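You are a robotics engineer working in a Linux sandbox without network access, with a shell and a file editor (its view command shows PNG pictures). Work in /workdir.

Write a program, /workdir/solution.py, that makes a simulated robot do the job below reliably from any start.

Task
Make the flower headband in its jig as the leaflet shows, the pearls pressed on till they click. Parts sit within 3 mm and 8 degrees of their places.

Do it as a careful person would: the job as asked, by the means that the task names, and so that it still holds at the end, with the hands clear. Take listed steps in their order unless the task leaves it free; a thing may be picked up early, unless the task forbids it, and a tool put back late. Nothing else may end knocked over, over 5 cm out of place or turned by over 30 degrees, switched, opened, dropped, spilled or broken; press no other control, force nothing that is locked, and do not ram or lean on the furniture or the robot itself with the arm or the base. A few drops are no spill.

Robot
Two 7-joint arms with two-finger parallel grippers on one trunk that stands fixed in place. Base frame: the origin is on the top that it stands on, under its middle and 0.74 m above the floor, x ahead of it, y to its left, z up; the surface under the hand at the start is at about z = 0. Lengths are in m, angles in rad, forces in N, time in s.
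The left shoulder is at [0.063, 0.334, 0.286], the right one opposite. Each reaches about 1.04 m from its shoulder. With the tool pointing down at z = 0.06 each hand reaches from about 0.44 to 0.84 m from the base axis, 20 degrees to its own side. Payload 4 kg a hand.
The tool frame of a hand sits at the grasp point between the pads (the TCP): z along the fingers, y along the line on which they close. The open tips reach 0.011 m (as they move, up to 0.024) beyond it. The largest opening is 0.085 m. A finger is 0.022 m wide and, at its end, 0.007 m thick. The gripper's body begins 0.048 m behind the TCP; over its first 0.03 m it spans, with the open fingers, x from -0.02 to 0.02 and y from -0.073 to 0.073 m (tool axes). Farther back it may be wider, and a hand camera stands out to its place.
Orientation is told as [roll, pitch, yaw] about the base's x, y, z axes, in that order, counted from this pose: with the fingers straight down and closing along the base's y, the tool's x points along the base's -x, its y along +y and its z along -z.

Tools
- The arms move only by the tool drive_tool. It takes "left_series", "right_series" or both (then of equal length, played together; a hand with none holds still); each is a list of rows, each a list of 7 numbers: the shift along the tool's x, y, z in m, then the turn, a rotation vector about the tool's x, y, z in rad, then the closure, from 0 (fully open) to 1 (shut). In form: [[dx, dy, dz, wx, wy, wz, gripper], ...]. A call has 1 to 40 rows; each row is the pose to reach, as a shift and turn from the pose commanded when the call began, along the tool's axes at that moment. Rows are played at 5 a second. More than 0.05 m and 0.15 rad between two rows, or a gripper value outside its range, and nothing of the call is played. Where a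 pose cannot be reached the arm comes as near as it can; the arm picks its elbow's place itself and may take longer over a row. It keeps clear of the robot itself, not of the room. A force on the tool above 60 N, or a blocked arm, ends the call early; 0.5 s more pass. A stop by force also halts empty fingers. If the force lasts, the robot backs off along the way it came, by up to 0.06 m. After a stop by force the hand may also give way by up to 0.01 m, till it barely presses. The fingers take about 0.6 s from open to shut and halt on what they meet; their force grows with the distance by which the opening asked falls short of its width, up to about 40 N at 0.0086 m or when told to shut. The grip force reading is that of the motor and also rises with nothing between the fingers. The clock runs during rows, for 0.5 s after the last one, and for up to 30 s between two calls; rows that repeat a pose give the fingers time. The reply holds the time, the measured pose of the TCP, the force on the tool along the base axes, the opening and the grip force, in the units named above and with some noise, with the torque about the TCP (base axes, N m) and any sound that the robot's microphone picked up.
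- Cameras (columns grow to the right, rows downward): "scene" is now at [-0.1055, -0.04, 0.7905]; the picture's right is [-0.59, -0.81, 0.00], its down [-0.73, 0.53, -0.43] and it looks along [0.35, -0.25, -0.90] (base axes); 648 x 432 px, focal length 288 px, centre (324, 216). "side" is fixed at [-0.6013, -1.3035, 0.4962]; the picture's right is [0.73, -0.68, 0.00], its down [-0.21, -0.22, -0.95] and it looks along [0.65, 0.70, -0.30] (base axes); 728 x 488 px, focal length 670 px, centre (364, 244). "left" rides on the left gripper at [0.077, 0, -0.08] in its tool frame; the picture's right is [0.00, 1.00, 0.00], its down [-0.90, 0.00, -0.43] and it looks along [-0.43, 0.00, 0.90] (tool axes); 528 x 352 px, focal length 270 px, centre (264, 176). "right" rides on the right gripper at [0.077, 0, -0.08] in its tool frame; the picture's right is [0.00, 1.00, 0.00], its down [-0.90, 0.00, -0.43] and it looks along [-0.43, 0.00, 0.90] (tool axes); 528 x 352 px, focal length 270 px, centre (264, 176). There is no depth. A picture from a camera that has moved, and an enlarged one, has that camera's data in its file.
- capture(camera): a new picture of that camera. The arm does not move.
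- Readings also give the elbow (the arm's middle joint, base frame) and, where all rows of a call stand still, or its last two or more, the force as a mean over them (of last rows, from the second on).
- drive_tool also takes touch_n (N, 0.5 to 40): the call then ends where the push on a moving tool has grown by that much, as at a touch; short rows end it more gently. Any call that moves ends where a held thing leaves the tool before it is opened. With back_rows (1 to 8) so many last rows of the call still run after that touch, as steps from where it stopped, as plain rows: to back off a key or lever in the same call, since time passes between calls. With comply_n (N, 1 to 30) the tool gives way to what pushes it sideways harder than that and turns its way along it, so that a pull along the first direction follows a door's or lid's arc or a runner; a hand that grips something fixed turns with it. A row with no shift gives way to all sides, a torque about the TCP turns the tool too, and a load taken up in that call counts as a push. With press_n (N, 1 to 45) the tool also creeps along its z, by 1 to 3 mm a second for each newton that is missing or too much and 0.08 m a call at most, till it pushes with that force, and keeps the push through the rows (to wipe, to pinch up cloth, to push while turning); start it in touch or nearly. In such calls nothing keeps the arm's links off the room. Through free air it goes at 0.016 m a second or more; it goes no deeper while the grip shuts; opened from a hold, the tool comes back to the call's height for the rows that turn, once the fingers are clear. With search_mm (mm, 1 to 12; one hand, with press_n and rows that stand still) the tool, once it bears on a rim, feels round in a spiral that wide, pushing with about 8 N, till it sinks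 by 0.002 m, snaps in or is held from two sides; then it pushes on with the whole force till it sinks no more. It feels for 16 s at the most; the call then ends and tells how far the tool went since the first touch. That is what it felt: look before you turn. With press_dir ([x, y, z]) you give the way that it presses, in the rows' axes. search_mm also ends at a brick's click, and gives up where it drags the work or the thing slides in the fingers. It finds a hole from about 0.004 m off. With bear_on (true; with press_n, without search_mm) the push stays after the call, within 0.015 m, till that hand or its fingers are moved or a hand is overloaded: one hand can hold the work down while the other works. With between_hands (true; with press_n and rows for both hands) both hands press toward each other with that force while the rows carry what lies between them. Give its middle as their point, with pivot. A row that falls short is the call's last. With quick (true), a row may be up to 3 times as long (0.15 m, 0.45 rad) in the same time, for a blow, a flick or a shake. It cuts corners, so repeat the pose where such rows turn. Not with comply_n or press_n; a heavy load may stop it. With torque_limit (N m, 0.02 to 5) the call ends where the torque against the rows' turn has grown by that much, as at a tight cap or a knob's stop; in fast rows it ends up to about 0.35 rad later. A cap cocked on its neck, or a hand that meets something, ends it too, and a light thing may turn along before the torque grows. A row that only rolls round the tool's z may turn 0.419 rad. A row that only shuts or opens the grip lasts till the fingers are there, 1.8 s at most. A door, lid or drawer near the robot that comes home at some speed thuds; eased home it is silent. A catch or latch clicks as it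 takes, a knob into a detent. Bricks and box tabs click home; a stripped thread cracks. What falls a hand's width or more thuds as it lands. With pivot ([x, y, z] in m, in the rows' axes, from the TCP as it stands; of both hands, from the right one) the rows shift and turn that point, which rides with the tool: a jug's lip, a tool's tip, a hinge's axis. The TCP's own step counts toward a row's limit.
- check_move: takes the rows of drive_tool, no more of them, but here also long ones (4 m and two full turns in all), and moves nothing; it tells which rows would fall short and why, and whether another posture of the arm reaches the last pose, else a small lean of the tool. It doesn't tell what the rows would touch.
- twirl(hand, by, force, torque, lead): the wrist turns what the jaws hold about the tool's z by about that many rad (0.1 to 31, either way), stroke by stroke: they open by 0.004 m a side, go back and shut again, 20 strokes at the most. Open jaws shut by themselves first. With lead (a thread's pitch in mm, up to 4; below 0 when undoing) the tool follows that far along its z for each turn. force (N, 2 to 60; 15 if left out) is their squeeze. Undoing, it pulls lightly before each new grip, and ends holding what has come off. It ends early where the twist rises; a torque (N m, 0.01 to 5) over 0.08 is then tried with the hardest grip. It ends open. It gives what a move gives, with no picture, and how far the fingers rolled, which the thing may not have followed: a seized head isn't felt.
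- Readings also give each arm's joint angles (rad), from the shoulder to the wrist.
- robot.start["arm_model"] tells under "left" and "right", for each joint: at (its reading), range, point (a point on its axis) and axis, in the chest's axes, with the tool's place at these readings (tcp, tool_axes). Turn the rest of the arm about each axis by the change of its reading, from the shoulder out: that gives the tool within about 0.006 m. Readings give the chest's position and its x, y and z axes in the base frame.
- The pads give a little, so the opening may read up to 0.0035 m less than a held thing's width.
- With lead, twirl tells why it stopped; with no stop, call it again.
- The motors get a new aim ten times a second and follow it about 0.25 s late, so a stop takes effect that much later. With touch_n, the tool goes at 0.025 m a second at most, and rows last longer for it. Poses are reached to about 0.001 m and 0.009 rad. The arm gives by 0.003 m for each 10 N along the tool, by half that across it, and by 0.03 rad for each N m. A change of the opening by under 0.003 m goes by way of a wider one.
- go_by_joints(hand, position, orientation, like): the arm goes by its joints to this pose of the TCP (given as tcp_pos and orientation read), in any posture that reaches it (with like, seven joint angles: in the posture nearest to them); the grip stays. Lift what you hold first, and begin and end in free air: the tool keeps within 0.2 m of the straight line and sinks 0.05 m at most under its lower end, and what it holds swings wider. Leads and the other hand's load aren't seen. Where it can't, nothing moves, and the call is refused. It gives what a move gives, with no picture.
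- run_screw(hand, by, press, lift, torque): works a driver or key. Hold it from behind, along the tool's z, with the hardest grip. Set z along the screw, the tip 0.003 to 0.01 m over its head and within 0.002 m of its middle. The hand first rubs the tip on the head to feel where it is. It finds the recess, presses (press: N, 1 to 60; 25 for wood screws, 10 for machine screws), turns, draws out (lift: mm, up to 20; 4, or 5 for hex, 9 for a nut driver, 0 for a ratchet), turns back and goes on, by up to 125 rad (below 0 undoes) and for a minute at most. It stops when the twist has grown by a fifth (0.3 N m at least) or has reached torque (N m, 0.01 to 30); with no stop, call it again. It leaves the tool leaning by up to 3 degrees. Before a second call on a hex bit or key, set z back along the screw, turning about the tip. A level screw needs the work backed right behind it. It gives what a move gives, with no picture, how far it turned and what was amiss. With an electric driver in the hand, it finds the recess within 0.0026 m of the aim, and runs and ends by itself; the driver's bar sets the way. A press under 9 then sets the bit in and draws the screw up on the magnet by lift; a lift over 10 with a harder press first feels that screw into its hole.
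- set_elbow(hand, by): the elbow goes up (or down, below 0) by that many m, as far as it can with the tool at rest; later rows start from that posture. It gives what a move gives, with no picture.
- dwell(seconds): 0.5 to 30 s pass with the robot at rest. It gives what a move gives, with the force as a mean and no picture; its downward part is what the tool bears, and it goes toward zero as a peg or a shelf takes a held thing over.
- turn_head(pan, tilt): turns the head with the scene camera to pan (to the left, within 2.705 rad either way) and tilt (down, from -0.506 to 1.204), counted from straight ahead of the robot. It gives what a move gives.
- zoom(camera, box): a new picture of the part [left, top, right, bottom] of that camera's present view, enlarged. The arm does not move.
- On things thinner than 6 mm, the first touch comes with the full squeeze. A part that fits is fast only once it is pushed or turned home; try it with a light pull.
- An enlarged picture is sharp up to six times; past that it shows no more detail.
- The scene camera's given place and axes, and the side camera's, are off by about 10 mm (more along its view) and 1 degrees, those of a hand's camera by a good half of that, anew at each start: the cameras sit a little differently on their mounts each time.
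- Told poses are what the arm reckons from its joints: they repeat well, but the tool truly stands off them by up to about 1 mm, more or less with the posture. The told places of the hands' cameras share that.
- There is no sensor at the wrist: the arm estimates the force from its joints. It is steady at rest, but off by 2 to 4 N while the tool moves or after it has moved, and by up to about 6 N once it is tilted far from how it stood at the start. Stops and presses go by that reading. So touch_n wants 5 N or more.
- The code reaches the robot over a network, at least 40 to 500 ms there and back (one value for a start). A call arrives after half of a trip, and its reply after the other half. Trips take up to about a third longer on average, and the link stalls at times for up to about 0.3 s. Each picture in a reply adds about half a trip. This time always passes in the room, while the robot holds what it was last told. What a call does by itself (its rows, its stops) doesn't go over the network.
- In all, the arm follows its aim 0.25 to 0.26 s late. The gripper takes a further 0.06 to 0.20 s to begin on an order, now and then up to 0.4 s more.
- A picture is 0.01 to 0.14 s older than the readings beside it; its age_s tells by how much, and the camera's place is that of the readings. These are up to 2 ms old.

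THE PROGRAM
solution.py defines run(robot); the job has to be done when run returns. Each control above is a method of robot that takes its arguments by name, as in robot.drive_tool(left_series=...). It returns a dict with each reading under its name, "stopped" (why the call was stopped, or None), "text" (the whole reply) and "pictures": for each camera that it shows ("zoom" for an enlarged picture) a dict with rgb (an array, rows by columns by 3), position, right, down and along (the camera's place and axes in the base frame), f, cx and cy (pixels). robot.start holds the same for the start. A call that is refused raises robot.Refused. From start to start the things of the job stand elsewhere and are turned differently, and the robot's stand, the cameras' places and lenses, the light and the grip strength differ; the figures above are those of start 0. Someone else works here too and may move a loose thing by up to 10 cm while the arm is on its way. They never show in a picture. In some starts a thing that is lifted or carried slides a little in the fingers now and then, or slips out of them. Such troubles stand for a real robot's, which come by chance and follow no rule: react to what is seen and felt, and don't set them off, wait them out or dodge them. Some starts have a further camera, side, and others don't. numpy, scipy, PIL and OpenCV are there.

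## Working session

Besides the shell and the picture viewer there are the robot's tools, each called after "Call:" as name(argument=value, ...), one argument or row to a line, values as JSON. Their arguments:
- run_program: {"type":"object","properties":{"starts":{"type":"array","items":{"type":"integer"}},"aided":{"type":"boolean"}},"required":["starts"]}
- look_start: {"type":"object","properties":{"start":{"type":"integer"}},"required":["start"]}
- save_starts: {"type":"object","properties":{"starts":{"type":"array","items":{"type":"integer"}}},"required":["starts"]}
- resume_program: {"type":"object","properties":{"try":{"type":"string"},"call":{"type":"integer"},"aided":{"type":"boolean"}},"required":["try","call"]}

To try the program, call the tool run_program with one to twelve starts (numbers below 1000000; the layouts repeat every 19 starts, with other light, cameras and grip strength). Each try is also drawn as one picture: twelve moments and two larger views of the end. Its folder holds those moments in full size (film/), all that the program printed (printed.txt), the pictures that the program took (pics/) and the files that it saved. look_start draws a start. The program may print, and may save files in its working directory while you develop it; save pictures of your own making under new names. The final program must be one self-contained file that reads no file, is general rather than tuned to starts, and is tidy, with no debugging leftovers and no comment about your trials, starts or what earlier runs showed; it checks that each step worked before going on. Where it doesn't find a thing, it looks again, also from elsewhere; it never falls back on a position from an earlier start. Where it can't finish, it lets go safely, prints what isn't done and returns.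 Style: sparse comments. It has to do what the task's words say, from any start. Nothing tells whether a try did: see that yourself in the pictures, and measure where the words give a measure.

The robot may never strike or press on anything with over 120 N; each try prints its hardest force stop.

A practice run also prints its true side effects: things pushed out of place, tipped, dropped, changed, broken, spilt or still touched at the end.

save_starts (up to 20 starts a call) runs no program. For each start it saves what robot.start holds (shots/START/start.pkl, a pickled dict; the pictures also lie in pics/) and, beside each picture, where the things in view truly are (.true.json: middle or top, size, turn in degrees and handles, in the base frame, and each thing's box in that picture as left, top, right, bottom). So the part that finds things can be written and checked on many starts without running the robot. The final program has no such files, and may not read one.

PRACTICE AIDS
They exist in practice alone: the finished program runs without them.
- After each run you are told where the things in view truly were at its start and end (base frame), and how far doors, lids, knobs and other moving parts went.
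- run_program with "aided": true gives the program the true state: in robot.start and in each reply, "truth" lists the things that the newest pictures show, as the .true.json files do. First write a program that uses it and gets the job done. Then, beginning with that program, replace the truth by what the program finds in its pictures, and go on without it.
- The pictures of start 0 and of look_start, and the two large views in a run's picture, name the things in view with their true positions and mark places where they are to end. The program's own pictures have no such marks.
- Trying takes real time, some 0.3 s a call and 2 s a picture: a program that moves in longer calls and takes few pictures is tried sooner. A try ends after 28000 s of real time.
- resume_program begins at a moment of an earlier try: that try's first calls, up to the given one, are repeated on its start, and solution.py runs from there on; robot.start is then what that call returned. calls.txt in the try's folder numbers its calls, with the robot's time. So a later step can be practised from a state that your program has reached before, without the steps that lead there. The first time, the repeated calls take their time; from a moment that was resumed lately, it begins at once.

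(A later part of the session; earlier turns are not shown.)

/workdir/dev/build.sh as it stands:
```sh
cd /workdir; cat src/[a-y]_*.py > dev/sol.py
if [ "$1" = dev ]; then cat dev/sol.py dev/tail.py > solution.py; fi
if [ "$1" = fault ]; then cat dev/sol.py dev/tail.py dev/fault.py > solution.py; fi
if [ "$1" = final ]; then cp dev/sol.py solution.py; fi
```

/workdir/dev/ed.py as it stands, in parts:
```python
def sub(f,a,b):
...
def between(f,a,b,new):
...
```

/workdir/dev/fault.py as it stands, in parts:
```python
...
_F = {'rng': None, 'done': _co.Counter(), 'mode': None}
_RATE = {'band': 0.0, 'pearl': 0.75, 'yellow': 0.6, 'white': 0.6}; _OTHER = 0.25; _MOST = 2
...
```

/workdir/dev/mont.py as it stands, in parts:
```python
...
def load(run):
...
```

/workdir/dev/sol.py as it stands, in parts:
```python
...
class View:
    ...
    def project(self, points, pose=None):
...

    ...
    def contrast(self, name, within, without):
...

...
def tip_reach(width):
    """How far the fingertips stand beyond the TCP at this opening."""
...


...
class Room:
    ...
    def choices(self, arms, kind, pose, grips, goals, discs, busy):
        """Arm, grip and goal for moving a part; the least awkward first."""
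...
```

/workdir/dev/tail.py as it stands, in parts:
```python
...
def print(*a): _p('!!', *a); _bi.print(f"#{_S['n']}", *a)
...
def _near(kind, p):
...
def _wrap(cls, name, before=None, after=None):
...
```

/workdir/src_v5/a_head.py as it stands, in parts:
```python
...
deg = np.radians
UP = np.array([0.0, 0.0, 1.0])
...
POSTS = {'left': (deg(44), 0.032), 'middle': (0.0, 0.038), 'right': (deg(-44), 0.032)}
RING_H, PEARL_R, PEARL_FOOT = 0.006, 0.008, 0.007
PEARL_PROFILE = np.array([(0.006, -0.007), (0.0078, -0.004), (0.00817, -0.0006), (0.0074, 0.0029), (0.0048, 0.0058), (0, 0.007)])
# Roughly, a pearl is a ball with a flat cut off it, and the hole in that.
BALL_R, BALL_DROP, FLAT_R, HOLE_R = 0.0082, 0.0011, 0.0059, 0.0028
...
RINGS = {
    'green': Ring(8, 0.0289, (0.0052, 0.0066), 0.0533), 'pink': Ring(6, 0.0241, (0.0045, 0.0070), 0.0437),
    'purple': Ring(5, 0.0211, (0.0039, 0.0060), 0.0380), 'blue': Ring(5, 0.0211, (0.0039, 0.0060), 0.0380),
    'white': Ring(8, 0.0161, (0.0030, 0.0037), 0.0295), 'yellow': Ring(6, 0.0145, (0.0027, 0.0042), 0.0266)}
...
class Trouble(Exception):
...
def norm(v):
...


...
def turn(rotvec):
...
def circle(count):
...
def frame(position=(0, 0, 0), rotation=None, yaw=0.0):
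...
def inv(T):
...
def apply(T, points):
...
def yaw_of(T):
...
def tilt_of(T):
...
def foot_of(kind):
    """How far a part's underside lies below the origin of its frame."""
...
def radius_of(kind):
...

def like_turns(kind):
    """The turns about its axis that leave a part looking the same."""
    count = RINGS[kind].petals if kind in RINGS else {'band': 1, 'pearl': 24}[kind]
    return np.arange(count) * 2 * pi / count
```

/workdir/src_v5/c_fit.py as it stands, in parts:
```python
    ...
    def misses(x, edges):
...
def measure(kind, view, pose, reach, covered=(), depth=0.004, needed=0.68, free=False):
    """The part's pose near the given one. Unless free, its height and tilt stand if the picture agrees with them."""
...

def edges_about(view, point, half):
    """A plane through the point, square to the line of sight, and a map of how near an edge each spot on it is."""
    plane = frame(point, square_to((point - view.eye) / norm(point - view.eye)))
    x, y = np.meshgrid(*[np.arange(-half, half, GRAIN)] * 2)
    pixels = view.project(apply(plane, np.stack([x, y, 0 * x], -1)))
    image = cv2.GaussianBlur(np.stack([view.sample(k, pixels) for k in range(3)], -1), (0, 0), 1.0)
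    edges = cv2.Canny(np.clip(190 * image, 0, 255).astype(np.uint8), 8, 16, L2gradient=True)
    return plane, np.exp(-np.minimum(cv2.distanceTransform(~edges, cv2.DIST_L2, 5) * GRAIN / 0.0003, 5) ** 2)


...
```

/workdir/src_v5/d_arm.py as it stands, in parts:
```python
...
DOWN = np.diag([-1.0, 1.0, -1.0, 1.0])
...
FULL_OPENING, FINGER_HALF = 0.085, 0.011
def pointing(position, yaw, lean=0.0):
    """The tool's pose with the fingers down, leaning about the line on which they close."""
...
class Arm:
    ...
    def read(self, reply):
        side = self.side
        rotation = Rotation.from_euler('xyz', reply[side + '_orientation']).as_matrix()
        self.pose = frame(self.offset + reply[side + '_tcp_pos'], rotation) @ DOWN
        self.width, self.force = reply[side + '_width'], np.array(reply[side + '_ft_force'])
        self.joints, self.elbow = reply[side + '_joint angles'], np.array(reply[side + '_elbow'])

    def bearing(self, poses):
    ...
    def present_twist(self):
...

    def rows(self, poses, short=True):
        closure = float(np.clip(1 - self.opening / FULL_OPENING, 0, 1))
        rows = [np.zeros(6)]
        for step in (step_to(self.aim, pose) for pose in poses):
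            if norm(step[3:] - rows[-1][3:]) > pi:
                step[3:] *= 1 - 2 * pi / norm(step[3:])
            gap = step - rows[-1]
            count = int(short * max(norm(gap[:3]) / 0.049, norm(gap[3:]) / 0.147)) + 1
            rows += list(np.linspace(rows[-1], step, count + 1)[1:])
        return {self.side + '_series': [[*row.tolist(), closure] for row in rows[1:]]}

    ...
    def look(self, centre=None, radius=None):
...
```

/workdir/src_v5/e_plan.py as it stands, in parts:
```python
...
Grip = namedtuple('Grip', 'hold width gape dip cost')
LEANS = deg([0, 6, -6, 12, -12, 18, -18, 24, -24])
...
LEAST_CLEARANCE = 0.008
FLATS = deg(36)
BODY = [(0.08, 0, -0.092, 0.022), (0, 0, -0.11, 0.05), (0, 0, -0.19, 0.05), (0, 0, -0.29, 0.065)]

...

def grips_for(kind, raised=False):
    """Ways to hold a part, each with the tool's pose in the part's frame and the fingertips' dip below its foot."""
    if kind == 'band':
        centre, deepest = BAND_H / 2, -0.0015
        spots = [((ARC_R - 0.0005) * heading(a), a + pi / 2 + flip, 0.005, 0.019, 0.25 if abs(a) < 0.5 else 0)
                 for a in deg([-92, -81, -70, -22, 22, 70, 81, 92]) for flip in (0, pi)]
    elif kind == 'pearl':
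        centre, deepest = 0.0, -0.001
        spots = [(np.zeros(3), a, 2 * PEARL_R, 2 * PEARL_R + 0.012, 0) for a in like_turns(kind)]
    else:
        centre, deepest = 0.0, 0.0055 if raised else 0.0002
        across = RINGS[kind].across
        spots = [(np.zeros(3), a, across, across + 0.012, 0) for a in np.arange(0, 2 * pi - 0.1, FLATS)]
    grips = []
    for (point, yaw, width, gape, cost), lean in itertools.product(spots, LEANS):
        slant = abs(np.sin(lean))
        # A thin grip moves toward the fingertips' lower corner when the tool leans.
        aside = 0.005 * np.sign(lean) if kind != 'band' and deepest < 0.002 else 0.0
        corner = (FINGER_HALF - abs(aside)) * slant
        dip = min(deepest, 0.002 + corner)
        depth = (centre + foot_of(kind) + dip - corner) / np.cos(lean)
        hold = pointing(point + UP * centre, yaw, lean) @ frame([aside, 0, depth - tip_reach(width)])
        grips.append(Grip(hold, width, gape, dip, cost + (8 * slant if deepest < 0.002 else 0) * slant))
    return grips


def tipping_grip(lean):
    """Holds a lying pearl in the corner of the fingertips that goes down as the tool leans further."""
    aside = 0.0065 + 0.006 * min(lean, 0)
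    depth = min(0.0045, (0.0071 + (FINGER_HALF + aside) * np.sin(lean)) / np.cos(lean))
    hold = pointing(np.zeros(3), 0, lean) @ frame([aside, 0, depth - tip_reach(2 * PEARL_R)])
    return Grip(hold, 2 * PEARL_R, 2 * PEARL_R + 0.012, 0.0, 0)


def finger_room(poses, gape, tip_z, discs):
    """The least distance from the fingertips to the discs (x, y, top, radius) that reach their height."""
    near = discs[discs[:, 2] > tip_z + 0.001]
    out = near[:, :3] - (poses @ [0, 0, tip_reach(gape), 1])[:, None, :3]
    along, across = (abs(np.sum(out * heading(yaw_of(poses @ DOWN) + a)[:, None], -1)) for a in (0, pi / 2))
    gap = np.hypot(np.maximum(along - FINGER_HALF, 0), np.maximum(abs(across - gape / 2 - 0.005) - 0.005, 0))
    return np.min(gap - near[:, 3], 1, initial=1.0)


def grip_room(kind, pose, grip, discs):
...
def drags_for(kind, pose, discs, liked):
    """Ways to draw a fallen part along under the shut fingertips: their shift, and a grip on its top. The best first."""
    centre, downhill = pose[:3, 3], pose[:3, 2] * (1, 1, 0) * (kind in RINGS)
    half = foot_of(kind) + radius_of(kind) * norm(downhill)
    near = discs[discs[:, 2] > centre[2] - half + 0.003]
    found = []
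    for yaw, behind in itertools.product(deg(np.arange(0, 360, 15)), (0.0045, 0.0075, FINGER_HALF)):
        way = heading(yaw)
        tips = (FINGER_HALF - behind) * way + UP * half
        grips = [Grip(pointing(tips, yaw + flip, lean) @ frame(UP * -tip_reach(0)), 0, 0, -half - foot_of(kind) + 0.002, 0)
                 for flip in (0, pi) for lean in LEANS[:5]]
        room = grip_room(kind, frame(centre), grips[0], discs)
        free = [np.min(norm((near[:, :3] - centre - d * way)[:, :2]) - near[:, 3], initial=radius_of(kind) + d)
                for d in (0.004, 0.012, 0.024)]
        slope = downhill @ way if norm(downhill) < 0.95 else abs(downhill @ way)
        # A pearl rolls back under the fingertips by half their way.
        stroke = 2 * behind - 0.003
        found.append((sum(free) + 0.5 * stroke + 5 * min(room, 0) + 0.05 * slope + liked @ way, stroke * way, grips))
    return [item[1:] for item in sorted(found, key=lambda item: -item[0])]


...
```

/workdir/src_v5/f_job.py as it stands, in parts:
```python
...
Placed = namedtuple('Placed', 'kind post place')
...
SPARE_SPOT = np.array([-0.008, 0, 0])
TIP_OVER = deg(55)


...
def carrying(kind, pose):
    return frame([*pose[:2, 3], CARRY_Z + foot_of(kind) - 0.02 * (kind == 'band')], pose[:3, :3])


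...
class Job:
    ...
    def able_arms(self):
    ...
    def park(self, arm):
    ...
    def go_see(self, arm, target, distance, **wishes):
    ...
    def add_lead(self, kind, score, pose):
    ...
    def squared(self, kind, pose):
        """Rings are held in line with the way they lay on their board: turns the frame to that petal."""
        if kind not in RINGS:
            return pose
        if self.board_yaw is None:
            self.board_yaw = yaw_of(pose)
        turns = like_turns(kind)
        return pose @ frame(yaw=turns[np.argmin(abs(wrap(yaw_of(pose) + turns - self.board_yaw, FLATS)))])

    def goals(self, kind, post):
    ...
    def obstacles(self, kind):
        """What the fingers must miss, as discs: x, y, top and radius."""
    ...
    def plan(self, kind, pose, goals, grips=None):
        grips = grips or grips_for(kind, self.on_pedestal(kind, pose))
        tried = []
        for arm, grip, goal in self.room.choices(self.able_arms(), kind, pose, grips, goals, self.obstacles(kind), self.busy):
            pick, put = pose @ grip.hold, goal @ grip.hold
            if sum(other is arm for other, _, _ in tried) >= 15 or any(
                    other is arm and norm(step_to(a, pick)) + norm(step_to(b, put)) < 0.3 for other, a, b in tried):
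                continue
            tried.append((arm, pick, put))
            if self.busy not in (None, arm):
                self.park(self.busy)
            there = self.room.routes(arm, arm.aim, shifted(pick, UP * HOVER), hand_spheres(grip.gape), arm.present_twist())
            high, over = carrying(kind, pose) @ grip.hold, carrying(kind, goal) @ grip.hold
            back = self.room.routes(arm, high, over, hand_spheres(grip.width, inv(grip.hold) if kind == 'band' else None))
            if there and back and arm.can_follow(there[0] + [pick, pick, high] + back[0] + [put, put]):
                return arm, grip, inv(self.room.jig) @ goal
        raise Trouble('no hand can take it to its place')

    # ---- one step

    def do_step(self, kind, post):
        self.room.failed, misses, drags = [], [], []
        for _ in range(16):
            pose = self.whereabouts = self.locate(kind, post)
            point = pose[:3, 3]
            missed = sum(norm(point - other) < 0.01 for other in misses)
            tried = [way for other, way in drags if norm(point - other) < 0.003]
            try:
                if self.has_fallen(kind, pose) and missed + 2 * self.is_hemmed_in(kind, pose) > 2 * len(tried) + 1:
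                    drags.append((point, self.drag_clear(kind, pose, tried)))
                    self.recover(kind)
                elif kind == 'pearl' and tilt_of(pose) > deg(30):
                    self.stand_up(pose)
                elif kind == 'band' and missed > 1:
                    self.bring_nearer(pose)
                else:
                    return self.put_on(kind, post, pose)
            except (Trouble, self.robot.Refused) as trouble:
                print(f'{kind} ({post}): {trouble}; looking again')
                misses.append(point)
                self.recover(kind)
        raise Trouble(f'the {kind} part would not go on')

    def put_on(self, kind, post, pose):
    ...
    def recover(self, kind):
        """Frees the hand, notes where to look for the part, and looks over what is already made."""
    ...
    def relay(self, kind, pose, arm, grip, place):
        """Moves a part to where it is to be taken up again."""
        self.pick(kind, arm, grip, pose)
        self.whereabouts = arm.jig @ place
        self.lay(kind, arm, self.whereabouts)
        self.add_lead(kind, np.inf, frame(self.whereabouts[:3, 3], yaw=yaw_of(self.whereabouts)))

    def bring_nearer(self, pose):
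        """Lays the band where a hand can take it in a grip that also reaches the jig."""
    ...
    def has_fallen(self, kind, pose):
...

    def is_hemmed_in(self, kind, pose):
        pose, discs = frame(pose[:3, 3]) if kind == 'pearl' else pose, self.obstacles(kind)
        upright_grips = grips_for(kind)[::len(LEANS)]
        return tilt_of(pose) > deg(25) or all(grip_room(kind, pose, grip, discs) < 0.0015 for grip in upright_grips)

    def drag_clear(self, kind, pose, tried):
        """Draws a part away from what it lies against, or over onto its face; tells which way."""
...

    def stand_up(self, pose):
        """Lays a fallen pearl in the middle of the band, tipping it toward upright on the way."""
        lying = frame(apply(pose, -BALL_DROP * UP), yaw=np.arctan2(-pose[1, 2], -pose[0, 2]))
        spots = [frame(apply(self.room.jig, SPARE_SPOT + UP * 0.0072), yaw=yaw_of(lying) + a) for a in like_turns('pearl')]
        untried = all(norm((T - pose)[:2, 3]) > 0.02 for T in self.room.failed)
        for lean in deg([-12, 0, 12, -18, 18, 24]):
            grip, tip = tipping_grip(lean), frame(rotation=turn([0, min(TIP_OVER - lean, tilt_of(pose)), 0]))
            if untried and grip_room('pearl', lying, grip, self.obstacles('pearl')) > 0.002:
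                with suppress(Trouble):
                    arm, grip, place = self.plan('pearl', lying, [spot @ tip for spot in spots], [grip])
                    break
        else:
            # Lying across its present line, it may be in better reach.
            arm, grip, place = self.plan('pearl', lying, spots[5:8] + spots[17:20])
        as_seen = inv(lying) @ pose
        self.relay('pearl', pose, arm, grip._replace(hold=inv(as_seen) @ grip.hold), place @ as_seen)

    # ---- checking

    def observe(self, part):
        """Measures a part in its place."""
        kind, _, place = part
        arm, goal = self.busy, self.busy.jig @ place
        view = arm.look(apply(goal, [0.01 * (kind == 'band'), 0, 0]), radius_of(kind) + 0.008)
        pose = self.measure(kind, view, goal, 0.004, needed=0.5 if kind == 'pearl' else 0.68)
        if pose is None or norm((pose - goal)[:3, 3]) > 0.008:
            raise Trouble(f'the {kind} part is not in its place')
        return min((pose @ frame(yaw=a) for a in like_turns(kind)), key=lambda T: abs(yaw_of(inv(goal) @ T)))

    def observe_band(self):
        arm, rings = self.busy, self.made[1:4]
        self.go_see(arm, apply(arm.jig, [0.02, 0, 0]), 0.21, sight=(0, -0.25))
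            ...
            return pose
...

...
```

```bash
cd /workdir; export OMP_NUM_THREADS=1; PYTHONPATH=dev python3 - <<'E'
from ed import *
sub('a_head.py', "RING_H, PEARL_R, PEARL_FOOT = 0.006, 0.008, 0.007\n",
 "RING_H, PEARL_R, PEARL_FOOT = 0.006, 0.008, 0.007\nUNDERSIDE_MOUTH_R = 0.00365\n")
sub('a_head.py', '''def like_turns(kind):''', '''def half_height(kind, pose):
    return foot_of(kind) + (kind in RINGS) * radius_of(kind) * np.sin(tilt_of(pose))


def like_turns(kind):''')
sub('c_fit.py', '''def edges_about(view, point, half):''', '''def shows_underside(view, pose):
    """Whether a ring's hole ends in the wide mouth that only its underside has."""
    offsets = np.linspace(-0.0015, 0.0015, 13)
    centres = np.array([[(x, y, RING_H / 2)] for x in offsets for y in offsets])
    within, without = (view.project(apply(pose, centres + (UNDERSIDE_MOUTH_R + d) * circle(36))) for d in (-0.0003, 0.0003))
    return np.percentile(view.contrast('any', within, without), 20, axis=1).max() > 0.08


def edges_about(view, point, half):''')
sub('d_arm.py', '''        rotation = Rotation.from_euler('xyz', reply[side + '_orientation']).as_matrix()
        self.pose = frame(self.offset + reply[side + '_tcp_pos'], rotation) @ DOWN
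        self.width, self.force = reply[side + '_width'], np.array(reply[side + '_ft_force'])
        self.joints, self.elbow = reply[side + '_joint angles'], np.array(reply[side + '_elbow'])
''', '''        self.told = dict(position=list(reply[side + '_tcp_pos']), orientation=list(reply[side + '_orientation']))
        rotation = Rotation.from_euler('xyz', self.told['orientation']).as_matrix()
        self.pose = frame(self.offset + self.told['position'], rotation) @ DOWN
        self.width, self.joints = reply[side + '_width'], list(reply[side + '_joint angles'])
''')
sub('d_arm.py', '''    def rows(self, poses, short=True):''', '''    def is_wound_up(self):
        return abs(self.joints[2]) > 1.2

    def unwind(self):
        """Turns the shoulder's joints back from the ends of their range, with the tool where it is."""
        like = [float(-self.outward * self.bearing(self.pose)), 0.0, 0.0, self.joints[3], 0.0, *self.joints[5:]]
        with suppress(self.robot.Refused):
            self.read(self.robot.go_by_joints(hand=self.side, like=like, **self.told))
            self.aim = self.pose

    def rows(self, poses, short=True):''')
sub('e_plan.py', "def grips_for(kind, raised=False):", "def grips_for(kind, raised=False, leans=LEANS):")
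sub('e_plan.py', "itertools.product(spots, LEANS):\n        slant", "itertools.product(spots, leans):\n        slant")
between('e_plan.py', 'def tipping_grip(lean):', 'def finger_room', '''def tippings(kind, pose):
    """Ways to tip an overturned part: a level frame at its middle, a grip in that, and the turn about its y."""
    if kind in RINGS:
        grip = grips_for(kind, leans=[deg(-34)])[0]
        return [(pose @ frame(yaw=yaw), grip, pi / 2) for yaw in FLAT_TURNS]
    lying, tilt = frame(apply(pose, -BALL_DROP * UP), yaw=np.arctan2(-pose[1, 2], -pose[0, 2])), tilt_of(pose)
    # Let go too far from upright, a pearl rolls back; so from its crown it first goes onto its side.
    angle = min(tilt if tilt < deg(112) else tilt - deg(100), deg(67))
    found = []
    for lean in deg([-12, -18, -6]):
        # It sits in the corner of the fingertips that goes down as the tool leans over.
        aside = 0.0065 + 0.006 * lean
        depth = min(0.0045, (PEARL_FOOT + 0.0001 + (FINGER_HALF + aside) * np.sin(lean)) / np.cos(lean))
        hold = pointing(np.zeros(3), 0, lean) @ frame([aside, 0, depth - tip_reach(2 * PEARL_R)])
        found.append((lying, Grip(hold, 2 * PEARL_R, 2 * PEARL_R + 0.012, 0.0, 0), angle))
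    return found


''')
sub('e_plan.py', "FLATS = deg(36)\n", "FLAT_TURNS = deg(np.arange(0, 360, 36))\n")
sub('e_plan.py', "for a in np.arange(0, 2 * pi - 0.1, FLATS)]", "for a in FLAT_TURNS]")
sub('f_job.py', "self.board_yaw, FLATS)", "self.board_yaw, FLAT_TURNS[1])")
sub('e_plan.py', "    half = foot_of(kind) + radius_of(kind) * norm(downhill)\n", "    half = half_height(kind, pose)\n")
sub('f_job.py', "TIP_OVER = deg(55)\n", "")
sub('f_job.py', "CARRY_Z + foot_of(kind) - 0.02", "CARRY_Z + half_height(kind, pose) - 0.02")
sub('f_job.py', '''                return arm, grip, inv(self.room.jig) @ goal
        raise Trouble('no hand can take it to its place')
''', '''                return arm, grip, inv(self.room.jig) @ goal
        for arm in {arm for arm, _, _ in tried if arm.is_wound_up()}:
            self.park(arm)
            arm.unwind()
            if not arm.is_wound_up():
                return self.plan(kind, pose, goals, grips)
        raise Trouble('no hand can take it to its place')
''')
between('f_job.py', "                    drags.append((point, self.drag_clear(kind, pose, tried)))", "        raise Trouble(f'the {kind} part would not go on')", '''                    drags.append((point, self.drag_clear(kind, pose, tried)))
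                elif self.is_overturned(kind, pose):
                    self.stand_up(kind, pose)
                elif kind == 'band' and missed > 1:
                    self.bring_nearer(pose)
                else:
                    return self.put_on(kind, post, pose)
            except (Trouble, self.robot.Refused) as trouble:
                print(f'{kind} ({post}): {trouble}; looking again')
                misses.append(point)
            self.recover(kind)
''')
sub('f_job.py', '''        self.add_lead(kind, np.inf, frame(self.whereabouts[:3, 3], yaw=yaw_of(self.whereabouts)))
''', '')
sub('f_job.py', '''    def is_hemmed_in(self, kind, pose):''', '''    def is_overturned(self, kind, pose):
        if kind in RINGS and self.has_fallen(kind, pose):
            return shows_underside(self.busy.look(pose[:3, 3], radius_of(kind) + 0.012), pose)
        return kind == 'pearl' and tilt_of(pose) > deg(30)

    def is_hemmed_in(self, kind, pose):''')
between('f_job.py', "    def stand_up(self, pose):", "    # ---- checking", '''    def spare_spots(self, lying, height, angle=0.0):
        middle = apply(self.room.jig, SPARE_SPOT + UP * height)
        return [frame(middle, turn(UP * (yaw_of(lying) + a)) @ turn([0, angle, 0])) for a in deg(np.arange(0, 360, 15))]

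    def stand_up(self, kind, pose):
        """Lays an overturned part in the middle of the band, tipping it toward upright on the way."""
        untried = all(norm((T - pose)[:2, 3]) > 0.02 for T in self.room.failed)
        for lying, grip, angle in tippings(kind, pose):
            if untried and grip_room(kind, lying, grip, self.obstacles(kind)) > 0.002:
                with suppress(Trouble):
                    height = RINGS[kind].across / 2 if kind in RINGS else PEARL_FOOT
                    arm, grip, place = self.plan(kind, lying, self.spare_spots(lying, height, angle), [grip])
                    break
        else:
            # Lying there, across its present line, it may be in better reach.
            spots, angle = self.spare_spots(lying, foot_of(kind)), 0
            arm, grip, place = self.plan(kind, lying, spots[5:8] + spots[17:20])
        as_seen = inv(lying) @ pose
        self.relay(kind, pose, arm, grip._replace(hold=inv(as_seen) @ grip.hold), place @ as_seen)
        if kind in RINGS and angle:
            # It stands on its edge now, and is to fall onto the face that was up.
            self.drag_clear(kind, self.whereabouts, [-self.whereabouts[:3, 2]])

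''')
between('f_job.py', '''        """Measures a part in its place."""''', "    def observe_band", '''        """Measures a part in its place; if need be in a wider picture, then from another side."""
        kind, _, place = part
        arm, goal = self.busy, self.busy.jig @ place
        middle = apply(goal, [0.01 * (kind == 'band'), 0, 0])
        for margin, elsewhere in ((0.008, False), (0.03, False), (0.015, True)):
            if elsewhere:
                self.go_see(arm, middle, 0.21, sight=(0, -0.25), twist=-np.copysign(1, arm.present_twist()))
            view = arm.look(middle, radius_of(kind) + margin)
            pose = self.measure(kind, view, goal, 0.004, needed=0.5 if kind == 'pearl' else 0.68)
            if pose is not None and norm((pose - goal)[:3, 3]) < 0.008:
                return min((pose @ frame(yaw=a) for a in like_turns(kind)), key=lambda T: abs(yaw_of(inv(goal) @ T)))
        raise Trouble(f'the {kind} part is not in its place')

''')
E
grep -n "\.force\|\.elbow\|FLATS\|TIP_OVER\|tipping_grip" src/*.py; sh dev/build.sh; cat dev/v7.py | head -40; cat dev/x2.py | head -40
```

```text
from dbg import *
import time
class R:
    class Refused(Exception): pass
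for s,kind,nmade in ((19,'pearl',10),(21,'pearl',8),(23,'pearl',10),(28,'pearl',9),(27,'yellow',5)):
    L=load(f'15/{s}'); r=R(); r.start=pickle.load(open(f'shots/{s}/start.pkl','rb')); job=Job(r)
    job.room.jig,job.room.leaflet=L['jig'],L['leaflet']
    for a in job.arms: a.jig=L['jig']; a.can_follow=lambda p:True
    for k,post in job.todo[:nmade]: job.made.append(Placed(k,post,inv(L['jig'])@job.goals(k,post)[0]))
    if kind=='pearl': pose=[F for F in L['fits'] if F['who']=='grasp' and F['kind']=='pearl'][-1]['out'][0]
    else: pose=frame([.330,-.283,.025],turn(pi/2*heading(deg(19))))
    t0=time.time(); print(s,apply(inv(L['jig']),pose[:3,3])*1000,job.has_fallen(kind,pose),job.is_hemmed_in(kind,pose))
    inward=(L['jig']-pose)[:3,3]*(1,1,0)
    D=drags_for(kind,pose,job.obstacles(kind),0.008*inward/(norm(inward)+.01))
    print('  ',[(d*1000).round(1)[:2].tolist() for d,g in D[:5]])
    arm,grip,_=job.plan(kind,frame(pose[:3,3]),[frame(pose[:3,3]+D[0][0])],D[0][1]); print('  ',arm.side,grip.hold[:3,3]*1000,np.degrees(tilt_of(grip.hold@DOWN)),grip_room(kind,frame(pose[:3,3]),grip,job.obstacles(kind)),time.time()-t0)
from dbg import *
import time
class R:
    class Refused(Exception): pass
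L=load('16/19'); r=R(); r.start=pickle.load(open('shots/19/start.pkl','rb')); job=Job(r)
job.room.jig,job.room.leaflet=L['jig'],L['leaflet']
a=job.arms[1]; a.jig=L['jig']; a.can_follow=lambda p:True; job.busy=a
F=[F for F in L['fits'] if F['who']=='inspect'][-1]; i=F['views'][0][0]-1; pose=F['out'][0]
v=View(L['log'][i][2],L['grey']['right'],L['fix']['right']); v.hand=F['views'][0][2]
a.look=lambda:v
S=bare_spots(v,pose); print(len(S))
im=np.clip(v.rgb*160,0,255).astype(np.uint8); im=cv2.resize(im,None,fx=2,fy=2)
def relay(kind,pose,arm,grip,place):
    g=L['jig']@place; print(pose[:3,3],g[:3,3],np.degrees(yaw_of(inv(pose)@g)),np.degrees(tilt_of(grip.hold@DOWN)))
    for x,y in v.project(apply(g,band_outline()))*2: cv2.circle(im,(int(x),int(y)),3,(0,0,255),-1)
job.relay=relay; t0=time.time(); job.bring_nearer(pose); print(time.time()-t0)
mont([im],'dev/a.png',1)
```

```bash
cd /workdir; export OMP_NUM_THREADS=1; PYTHONPATH=dev python3 - <<'E'
from ed import *
sub('f_job.py', "        for arm in {arm for arm, _, _ in tried if arm.is_wound_up()}:\n", "        for arm in dict.fromkeys(arm for arm, _, _ in tried if arm.is_wound_up()):\n")
E
sh dev/build.sh; cat > dev/z1.py <<'E'
from dbg import *
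import time
class R:
    class Refused(Exception): pass
J=pickle.load(open('dev/jigs.pkl','rb'))
for s in sorted(J):
    jig,leaf=J[s][:2]
    r=R(); r.start=pickle.load(open(f'shots/{s}/start.pkl','rb')); out=[]
    for kind,nmade in (('yellow',4),('white',7),('green',3)):
        job=Job(r); job.room.jig,job.room.leaflet=jig,leaf
        for a in job.arms: a.jig=jig if norm((jig[:3,3]-a.shoulder)[:2])<0.8 else None
        for k,post in job.todo[:nmade]: job.made.append(Placed(k,post,inv(jig)@job.goals(k,post)[0]))
        pose=jig@frame(SPARE_SPOT+UP*0.003,yaw=0.2); n=[]
        for lying,grip,angle in tippings(kind,pose):
            c=job.room.choices(job.able_arms(),kind,lying,[grip],job.spare_spots(lying,RINGS[kind].across/2,angle),job.obstacles(kind),None)
            n.append(len(c) if grip_room(kind,lying,grip,job.obstacles(kind))>0.002 else -1)
        out.append(f'{kind[:3]} {sum(x>0 for x in n)}/{max(n)}')
    print(s,jig[:2,3].round(2),round(np.degrees(yaw_of(jig))),out)
E
python3 -c "
import pickle; J=pickle.load(open('dev/jigs.pkl','rb')); print(type(J), list(J)[:30] if isinstance(J,dict) else len(J))"; python3 dev/z1.py
```

```text
<class 'dict'> [1, 0, 10, 11, 2, 3, 4, 5, 6, 7, 8, 9, 12, 13, 14, 15, 16, 17, 18]
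0 [ 0.27 -0.47] 0 ['yel 4/6', 'whi 4/6', 'gre 4/5']
1 [ 0.27 -0.07] 0 ['yel 7/8', 'whi 7/8', 'gre 7/7']
2 [ 0.27 -0.47] 0 ['yel 4/6', 'whi 4/6', 'gre 4/5']
3 [ 0.27 -0.08] 0 ['yel 7/7', 'whi 7/7', 'gre 8/6']
4 [0.27 0.02] 0 ['yel 7/7', 'whi 7/7', 'gre 7/8']
5 [0.22 0.07] 0 ['yel 5/4', 'whi 5/4', 'gre 6/4']
6 [ 0.24 -0.14] 45 ['yel 6/5', 'whi 6/5', 'gre 6/5']
7 [0.27 0.02] 0 ['yel 7/7', 'whi 7/7', 'gre 7/7']
8 [ 0.28 -0.37] 4 ['yel 5/9', 'whi 5/9', 'gre 5/7']
9 [ 0.27 -0.07] 0 ['yel 7/7', 'whi 7/7', 'gre 7/6']
10 [ 0.29 -0.17] 4 ['yel 6/7', 'whi 6/7', 'gre 6/7']
11 [0.27 0.12] 0 ['yel 7/6', 'whi 7/6', 'gre 7/7']
12 [ 0.27 -0.37] 0 ['yel 5/9', 'whi 5/9', 'gre 5/7']
13 [0.27 0.12] 0 ['yel 7/6', 'whi 7/6', 'gre 7/7']
14 [ 0.27 -0.27] 0 ['yel 4/8', 'whi 4/8', 'gre 4/9']
15 [ 0.27 -0.38] 0 ['yel 5/9', 'whi 5/9', 'gre 5/7']
16 [ 0.27 -0.37] 0 ['yel 5/9', 'whi 5/9', 'gre 5/7']
17 [ 0.27 -0.08] 0 ['yel 7/7', 'whi 7/7', 'gre 7/6']
18 [ 0.27 -0.07] 0 ['yel 7/8', 'whi 7/8', 'gre 7/6']
```

```bash
cd /workdir; export OMP_NUM_THREADS=1; cat > dev/exp_flip.py <<'E'


# ======== experiment: turning rings over, and other rare branches
_X = {'left': {}, 'band': None}
_RATE.update(yellow=0, white=0, pearl=0.5); _OTHER = 0
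def _rng(job):
    if _F['rng'] is None: _F['rng'] = np.random.default_rng(_zl.crc32(job.robot.start['pictures']['scene']['rgb'].tobytes()))
    return _F['rng']
_iso = Job.is_overturned
def _forced(job, kind, pose):
    real = _iso(job, kind, pose); key = job.todo[0]
    if kind in RINGS:
        t, _ = _near(kind, pose[:3, 3]); left = _X['left'].setdefault(key, 3 if _rng(job).random() < 0.4 else 0)
        if job.has_fallen(kind, pose): print('FACE', kind, t and t['tilt'], 'seen', real, 'forcing' if left and t and t['tilt'] < 150 else '')
        if t and t['tilt'] > 150: _X['left'][key] = 0
        elif left:
            _X['left'][key] -= 1
            return True
    return real
Job.is_overturned = _forced
_put = Job.put_on
def _fput(job, kind, post, pose):
    if kind == 'band':
        if _X['band'] is None: _X['band'] = 2 * (_rng(job).random() < 0.5)
        if _X['band']:
            _X['band'] -= 1; raise Trouble('made-up')
    return _put(job, kind, post, pose)
Job.put_on = _fput
_jm = Job.measure
def _fmeasure(job, *a, **k):
    f = _sys._getframe(1)
    if f.f_code.co_name == 'observe':
        if f.f_locals['margin'] == 0.008: _X['blind'] = _rng(job).choice([0, 1, 2], p=[.94, .03, .03])
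        if _X['blind']:
            _X['blind'] -= 1; return None
    return _jm(job, *a, **k)
Job.measure = _fmeasure
_wrap(Arm, 'unwind', lambda arm: print('UNWIND', arm.side, np.array(arm.joints)), lambda arm, r: print('    ->', np.array(arm.joints), _S['t']))
_wrap(Job, 'relay', lambda job, kind, pose, arm, grip, place: print('relay', kind, arm.side, f"tip {np.degrees(abs(tilt_of(arm.jig @ place) - tilt_of(pose))):.0f}", np.array(place[:3, 3] * 1000)))
def _after_survey(job, r):
    if _rng(job).random() < 0.4:
        for arm in job.able_arms():
            job.park(arm); arm.unwind()
_wrap(Job, 'survey', after=_after_survey)
E
sh dev/build.sh; cat dev/sol.py dev/tail.py dev/fault.py dev/exp_flip.py > solution.py; python3 -c "import solution"; rm -f log.txt
```

```text
(no output)
```

Call:
run_program(
  starts=[19,20,21,22,23,24,25,27,29,30,33,35],
  aided=true,
)

```text
start 19: the program ran to its end; ended at 1412 s after 1066 calls; force stops 0; side effects: none; picture: runs/020_start19/film.png
truly, at the start (base frame, m): headband middle [0.228, -0.189, 0.019], turned 165.0 degrees; leaf ring middle [0.179, -0.692, 0.023], turned -118.0 degrees; large petal ring middle [0.087, -0.72, 0.023], turned -118.0 degrees; small petal ring middle [0.211, -0.632, 0.023], turned -118.0 degrees; medium petal ring middle [0.15, -0.6, 0.023], turned -118.0 degrees; small petal ring middle [0.148, -0.752, 0.023], turned -118.0 degrees; medium petal ring middle [0.27, -0.663, 0.023], turned -118.0 degrees; small petal ring middle [0.118, -0.66, 0.023], turned -118.0 degrees; snap pearl middle [0.404, -0.217, 0.027], turned 88.0 degrees; snap pearl middle [0.403, -0.267, 0.027], turned 88.0 degrees; snap pearl middle [0.401, -0.317, 0.027], turned 88.0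 degrees; petal board middle [0.177, -0.691, 0.013], turned -118.0 degrees; screw finial middle [0.382, 0.015, 0.03], turned 90.0 degrees; round bead middle [0.382, 0.065, 0.028], turned -90.0 degrees; barrel bead middle [0.334, 0.015, 0.028], turned -90.0 degrees; round bead middle [0.382, 0.115, 0.028], turned -90.0 degrees
truly, at the end (base frame, m): headband middle [0.292, -0.475, 0.031], turned -89.0 degrees; leaf ring middle [0.347, -0.474, 0.029], turned -44.0 degrees; large petal ring middle [0.347, -0.474, 0.035], turned -29.0 degrees; small petal ring middle [0.347, -0.474, 0.041], turned -134.0 degrees; medium petal ring middle [0.325, -0.421, 0.029], turned -89.0 degrees; small petal ring middle [0.325, -0.421, 0.035], turned -29.0 degrees; medium petal ring middle [0.327, -0.528, 0.029], turned -90.0 degrees; small petal ring middle [0.326, -0.528, 0.035], turned 91.0 degrees; snap pearl middle [0.325, -0.421, 0.045], turned 124.0 degrees; snap pearl middle [0.347, -0.474, 0.051], turned 58.0 degrees; snap pearl middle [0.326, -0.528, 0.045], turned 156.0 degrees
 7.42 0.85]) way [-0.87 -0.5  -0.  ]
#402 found pink at [-22.82 -11.26   3.  ] tilt 0 (true 0, off [-0.35  0.14  0.  ])
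#403 FACE pink 0 seen False 
#429 relay white right tip 90 [-8.    0.   14.75]
#452 dragged white at [-8.   -0.   14.75] tilt 90 (true 180, off [ 6.45  9.42 11.75]) way [-0.87 -0.5  -0.  ]
#470 found white at [-14.28  -9.16   3.  ] tilt 0 (true 180, off [0.18 0.25 0.  ])
#471 FACE white 180 seen True 
#472 relay white right tip 90 [-8.    0.   14.75]
#496 dragged white at [-8.   -0.   14.75] tilt 90 (true 0, off [ 7.45  7.42 11.75]) way [-0.87 -0.5  -0.  ]
#513 found white at [-15.04  -6.98   3.  ] tilt 0 (true 0, off [0.42 0.43 0.  ])
#514 FACE white 0 seen False 
#549 FAULT pearl right late
#552 pearl (right): it slipped out of the fingers; looking again
#581 found pearl at [ 32.77 -12.52   7.08] tilt 136 (true 133, off [ 0.23 -0.06  0.08])
#587 dragged pearl at [ 32.77 -12.52   7.08] tilt 136 (true 76, off [ 8.23 -1.06 -0.92]) way [-0.97  0.26 -0.  ]
#614 found pearl at [ 38.31 -14.16   6.27] tilt 180 (true 180, off [ 0.77  0.31 -0.73])
#621 dragged pearl at [ 38.31 -14.16   6.27] tilt 180 (true 179, off [15.77  5.31 -0.73]) way [-0.97 -0.26 -0.  ]
#648 found pearl at [ 21.63 -18.94   6.67] tilt 180 (true 180, off [ 0.1   0.51 -0.33])
#649 relay pearl right tip 0 [-8.  -0.   5.9]
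#696 found pearl at [-8.58 -0.23  6.65] tilt 180
#697 relay pearl right tip 67 [-7.12  0.51  6.57]
#741 found pearl at [-8.4  -2.55  7.89] tilt 99 (true 100, off [ 0.05 -0.13 -0.11])
#742 relay pearl right tip 67 [-7.5   0.31  7.93]
#786 found pearl at [-14.29  -3.6    7.  ] tilt 0 (true 0, off [ 0.16 -0.19  0.  ])
#822 FAULT pearl left late
#825 pearl (left): it slipped out of the fingers; looking again
#865 found pearl at [-74.58 106.26  -4.06] tilt 98 (true 96, off [ 0.75 -0.39 -0.06])
#866 relay pearl right tip 0 [-8.16 -1.08  6.86]
#873 pearl (left): the fingers met something; looking again
#904 found pearl at [-74.23 106.25  -3.61] tilt 98 (true 96, off [ 1.1  -0.4   0.39])
#905 relay pearl right tip 0 [-7.87 -1.08  6.86]
#948 found pearl at [-5.59 -1.2   7.81] tilt 96 (true 96, off [ 0.86  0.23 -0.19])
#949 relay pearl right tip 67 [-7.58  0.34  7.96]
#1001 found pearl at [-11.84  -3.12   7.  ] tilt 0 (true 0, off [0.61 0.3  0.  ])
#1066 SCORE ban 0.9/-0/1/0; blu 1.1/-0/-0/0; pur 0.8/-0/1/0; gre 0.7/-0/1/0; yel 0.1/-0/1/0; yel 0.8/-0/1/0; pin 0.7/-0/1/0; whi 0.7/-0/1/0; pea 0.1/-0/0/0; pea 0.8/-0/0/0; pea 0.7/-0/0/0
#1066 END todo=0 real=2152s cpu=109s

start 20: the program ran to its end; ended at 5127 s after 2892 calls; force stops 0; side effects: none; picture: runs/020_start20/film.png
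truly, at the start (base frame, m): headband middle [0.192, 0.153, 0.019], turned 77.0 degrees; leaf ring middle [0.284, -0.327, 0.023], turned -97.0 degrees; large petal ring middle [0.207, -0.386, 0.023], turned -97.0 degrees; small petal ring middle [0.293, -0.26, 0.023], turned -97.0 degrees; medium petal ring middle [0.225, -0.251, 0.023], turned -97.0 degrees; small petal ring middle [0.276, -0.395, 0.023], turned -97.0 degrees; medium petal ring middle [0.359, -0.268, 0.023], turned -97.0 degrees; small petal ring middle [0.216, -0.319, 0.023], turned -97.0 degrees; snap pearl middle [0.39, 0.101, 0.027], turned 100.0 degrees; snap pearl middle [0.399, 0.052, 0.027], turned 100.0 degrees; leaflet middle [0.549, -0.103, 0.133], turned -87.0 degrees; pearl board middle [0.39, 0.101, 0.012], turned -80.0 degrees; petal board middle [0.281, -0.327, 0.013], turned -97.0 degrees
truly, at the end (base frame, m): headband middle [0.292, -0.075, 0.031], turned -90.0 degrees; leaf ring middle [0.348, -0.076, 0.029], turned 45.0 degrees; large petal ring middle [0.347, -0.075, 0.035], turned -90.0 degrees; small petal ring middle [0.347, -0.076, 0.041], turned -90.0 degrees; medium petal ring middle [0.326, -0.021, 0.029], turned -90.0 degrees; small petal ring middle [0.326, -0.022, 0.035], turned -29.0 degrees; medium petal ring middle [0.326, -0.129, 0.029], turned -91.0 degrees; small petal ring middle [0.325, -0.128, 0.035], turned -91.0 degrees; snap pearl middle [0.326, -0.022, 0.045], turned 70.0 degrees; snap pearl middle [0.44, -0.02, 0.007], turned -115.0 degrees; snap pearl middle [0.326, -0.129, 0.045], turned 117.0 degrees
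 [0. 0. 0.]
#1109 found pearl at [167.81  56.07  -4.43] tilt 132 (true 133, off [0.17 1.16 0.57])
#1109 pearl (middle): no hand can take it to its place; looking again
#1402 found pearl at [167.86  56.1   -3.9 ] tilt 132 (true 133, off [0.22 1.19 1.1 ])
#1402 pearl (middle): no hand can take it to its place; looking again
#1606 found pearl at [167.81  54.48  -5.  ] tilt 0 (true 133, off [ 0.17 -0.43  0.  ])
#1606 dragged pearl at [167.81  54.48  -5.  ] tilt 0 (true 133, off [ 0.17 -0.43  0.  ]) way [0. 0. 0.]
#1664 found pearl at [167.72  56.16  -3.14] tilt 132 (true 133, off [0.08 1.25 1.86])
#1664 pearl (middle): no hand can take it to its place; looking again
#1840 found pearl at [167.82  55.96  -4.06] tilt 132 (true 133, off [0.19 1.04 0.94])
#1840 pearl (middle): no hand can take it to its place; looking again
#1964 found pearl at [167.67  55.06  -7.09] tilt 0 (true 133, off [ 0.03  0.15 -2.09])
#1964 dragged pearl at [167.67  55.06  -7.09] tilt 0 (true 133, off [ 0.03  0.15 -2.09]) way [0. 0. 0.]
#2206 found pearl at [169.43  54.34  -5.  ] tilt 0 (true 133, off [ 1.79 -0.57  0.  ])
#2206 pearl (middle): no hand can take it to its place; looking again
#2423 found pearl at [167.9   56.26  -4.19] tilt 132 (true 133, off [0.26 1.35 0.81])
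#2423 dragged pearl at [167.9   56.26  -4.19] tilt 132 (true 133, off [0.26 1.35 0.81]) way [0. 0. 0.]
#2680 found pearl at [169.19  54.16  -5.  ] tilt 0 (true 133, off [ 1.55 -0.75  0.  ])
#2680 pearl (middle): no hand can take it to its place; looking again
#2740 found pearl at [167.83  55.91  -4.  ] tilt 132 (true 133, off [0.19 1.   1.  ])
#2740 dragged pearl at [167.83  55.91  -4.  ] tilt 132 (true 133, off [0.19 1.   1.  ]) way [0. 0. 0.]
#2775 found pearl at [168.03  56.02  -4.3 ] tilt 132 (true 133, off [0.39 1.11 0.7 ])
#2775 pearl (middle): no hand can take it to its place; looking again
#2829 found pearl at [167.75  56.11  -3.77] tilt 132 (true 133, off [0.11 1.2  1.23])
#2829 pearl (middle): no hand can take it to its place; looking again
#2887 found pearl at [167.75  56.02  -4.07] tilt 132 (true 133, off [0.11 1.11 0.93])
#2887 dragged pearl at [167.75  56.02  -4.07] tilt 132 (true 133, off [0.11 1.11 0.93]) way [0. 0. 0.]
#2888 Stopped: the pearl part would not go on. Not done: pearl (middle)
#2892 SCORE ban 2.3/0/0/0; blu 1.8/0/-1/0; pur 1.8/0/0/0; gre 1.7/0/0/0; yel 2.7/0/-1/0; yel 1.9/0/1/0; pin 2.3/0/0/0; whi 2.6/0/0/0; pea 1.8/0/0/0; pea 1.9/0/0/0; pea 57.8/-6/0/0
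#2892 END todo=1 real=6596s cpu=438s

start 21: the program ran to its end; ended at 826 s after 628 calls; force stops 0; side effects: none; picture: runs/020_start21/film.png
truly, at the start (base frame, m): headband middle [0.204, -0.163, 0.019], turned -158.0 degrees; leaf ring middle [0.193, -0.685, 0.023], turned -120.0 degrees; large petal ring middle [0.099, -0.71, 0.023], turned -120.0 degrees; small petal ring middle [0.227, -0.626, 0.023], turned -120.0 degrees; medium petal ring middle [0.167, -0.592, 0.023], turned -120.0 degrees; small petal ring middle [0.159, -0.744, 0.023], turned -120.0 degrees; medium petal ring middle [0.285, -0.66, 0.023], turned -120.0 degrees; small petal ring middle [0.133, -0.651, 0.023], turned -120.0 degrees; snap pearl middle [0.497, -0.204, 0.027], turned 62.0 degrees; snap pearl middle [0.473, -0.248, 0.027], turned 62.0 degrees; snap pearl middle [0.45, -0.292, 0.027], turned 62.0 degrees; petal board middle [0.19, -0.684, 0.013], turned -120.0 degrees; screw finial middle [0.382, 0.015, 0.03], turned 90.0 degrees; round bead middle [0.382, 0.065, 0.028], turned -90.0 degrees; barrel bead middle [0.334, 0.015, 0.028], turned -90.0 degrees; round bead middle [0.382, 0.115, 0.028], turned -90.0 degrees
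truly, at the end (base frame, m): headband middle [0.293, -0.475, 0.031], turned -90.0 degrees; leaf ring middle [0.348, -0.474, 0.029], turned -44.0 degrees; large petal ring middle [0.349, -0.475, 0.035], turned -89.0 degrees; small petal ring middle [0.349, -0.475, 0.041], turned -89.0 degrees; medium petal ring middle [0.327, -0.421, 0.029], turned -90.0 degrees; small petal ring middle [0.327, -0.528, 0.035], turned 31.0 degrees; medium petal ring middle [0.327, -0.528, 0.029], turned -90.0 degrees; small petal ring middle [0.327, -0.421, 0.035], turned -149.0 degrees; snap pearl middle [0.326, -0.421, 0.045], turned 32.0 degrees; snap pearl middle [0.327, -0.528, 0.045], turned 15.0 degrees; snap pearl middle [0.348, -0.474, 0.051], turned 32.0 degrees
#30 UNWIND right [-3.06  0.63 -2.03  1.59  0.57  1.82  0.38]
#31     -> [-1.28 -0.09  0.59  1.63  0.05  1.58  1.15] 52.9
#36 band (jig): made-up; looking again
#40 band (jig): made-up; looking again
#46 relay band right tip 0 [-45.39 361.08 -12.  ]
#178 relay yellow right tip 90 [-8.   0.  13.3]
#202 dragged yellow at [-8.   0.  13.3] tilt 90 (true 180, off [10.08  0.66 10.3 ]) way [-0.87 -0.5   0.  ]
#216 found yellow at [-17.84  -0.35   3.  ] tilt 0 (true 180, off [0.24 0.28 0.  ])
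#217 FACE yellow 180 seen True 
#218 relay yellow right tip 90 [-8.   0.  13.3]
#227 yellow (right): the fingers did not get it; looking again
#241 found yellow at [27.06 -7.74  3.  ] tilt 0 (true 180, off [0.16 0.01 0.  ])
#242 FACE yellow 180 seen True 
#243 relay yellow right tip 90 [-8.   0.  13.3]
#265 dragged yellow at [-8.   0.  13.3] tilt 90 (true 0, off [ 5.08  5.66 10.3 ]) way [-0.87 -0.5   0.  ]
#283 found yellow at [-13.6   -4.95   3.  ] tilt 0 (true 0, off [-0.51  0.7   0.  ])
#284 FACE yellow 0 seen False 
#318 straightened yellow right
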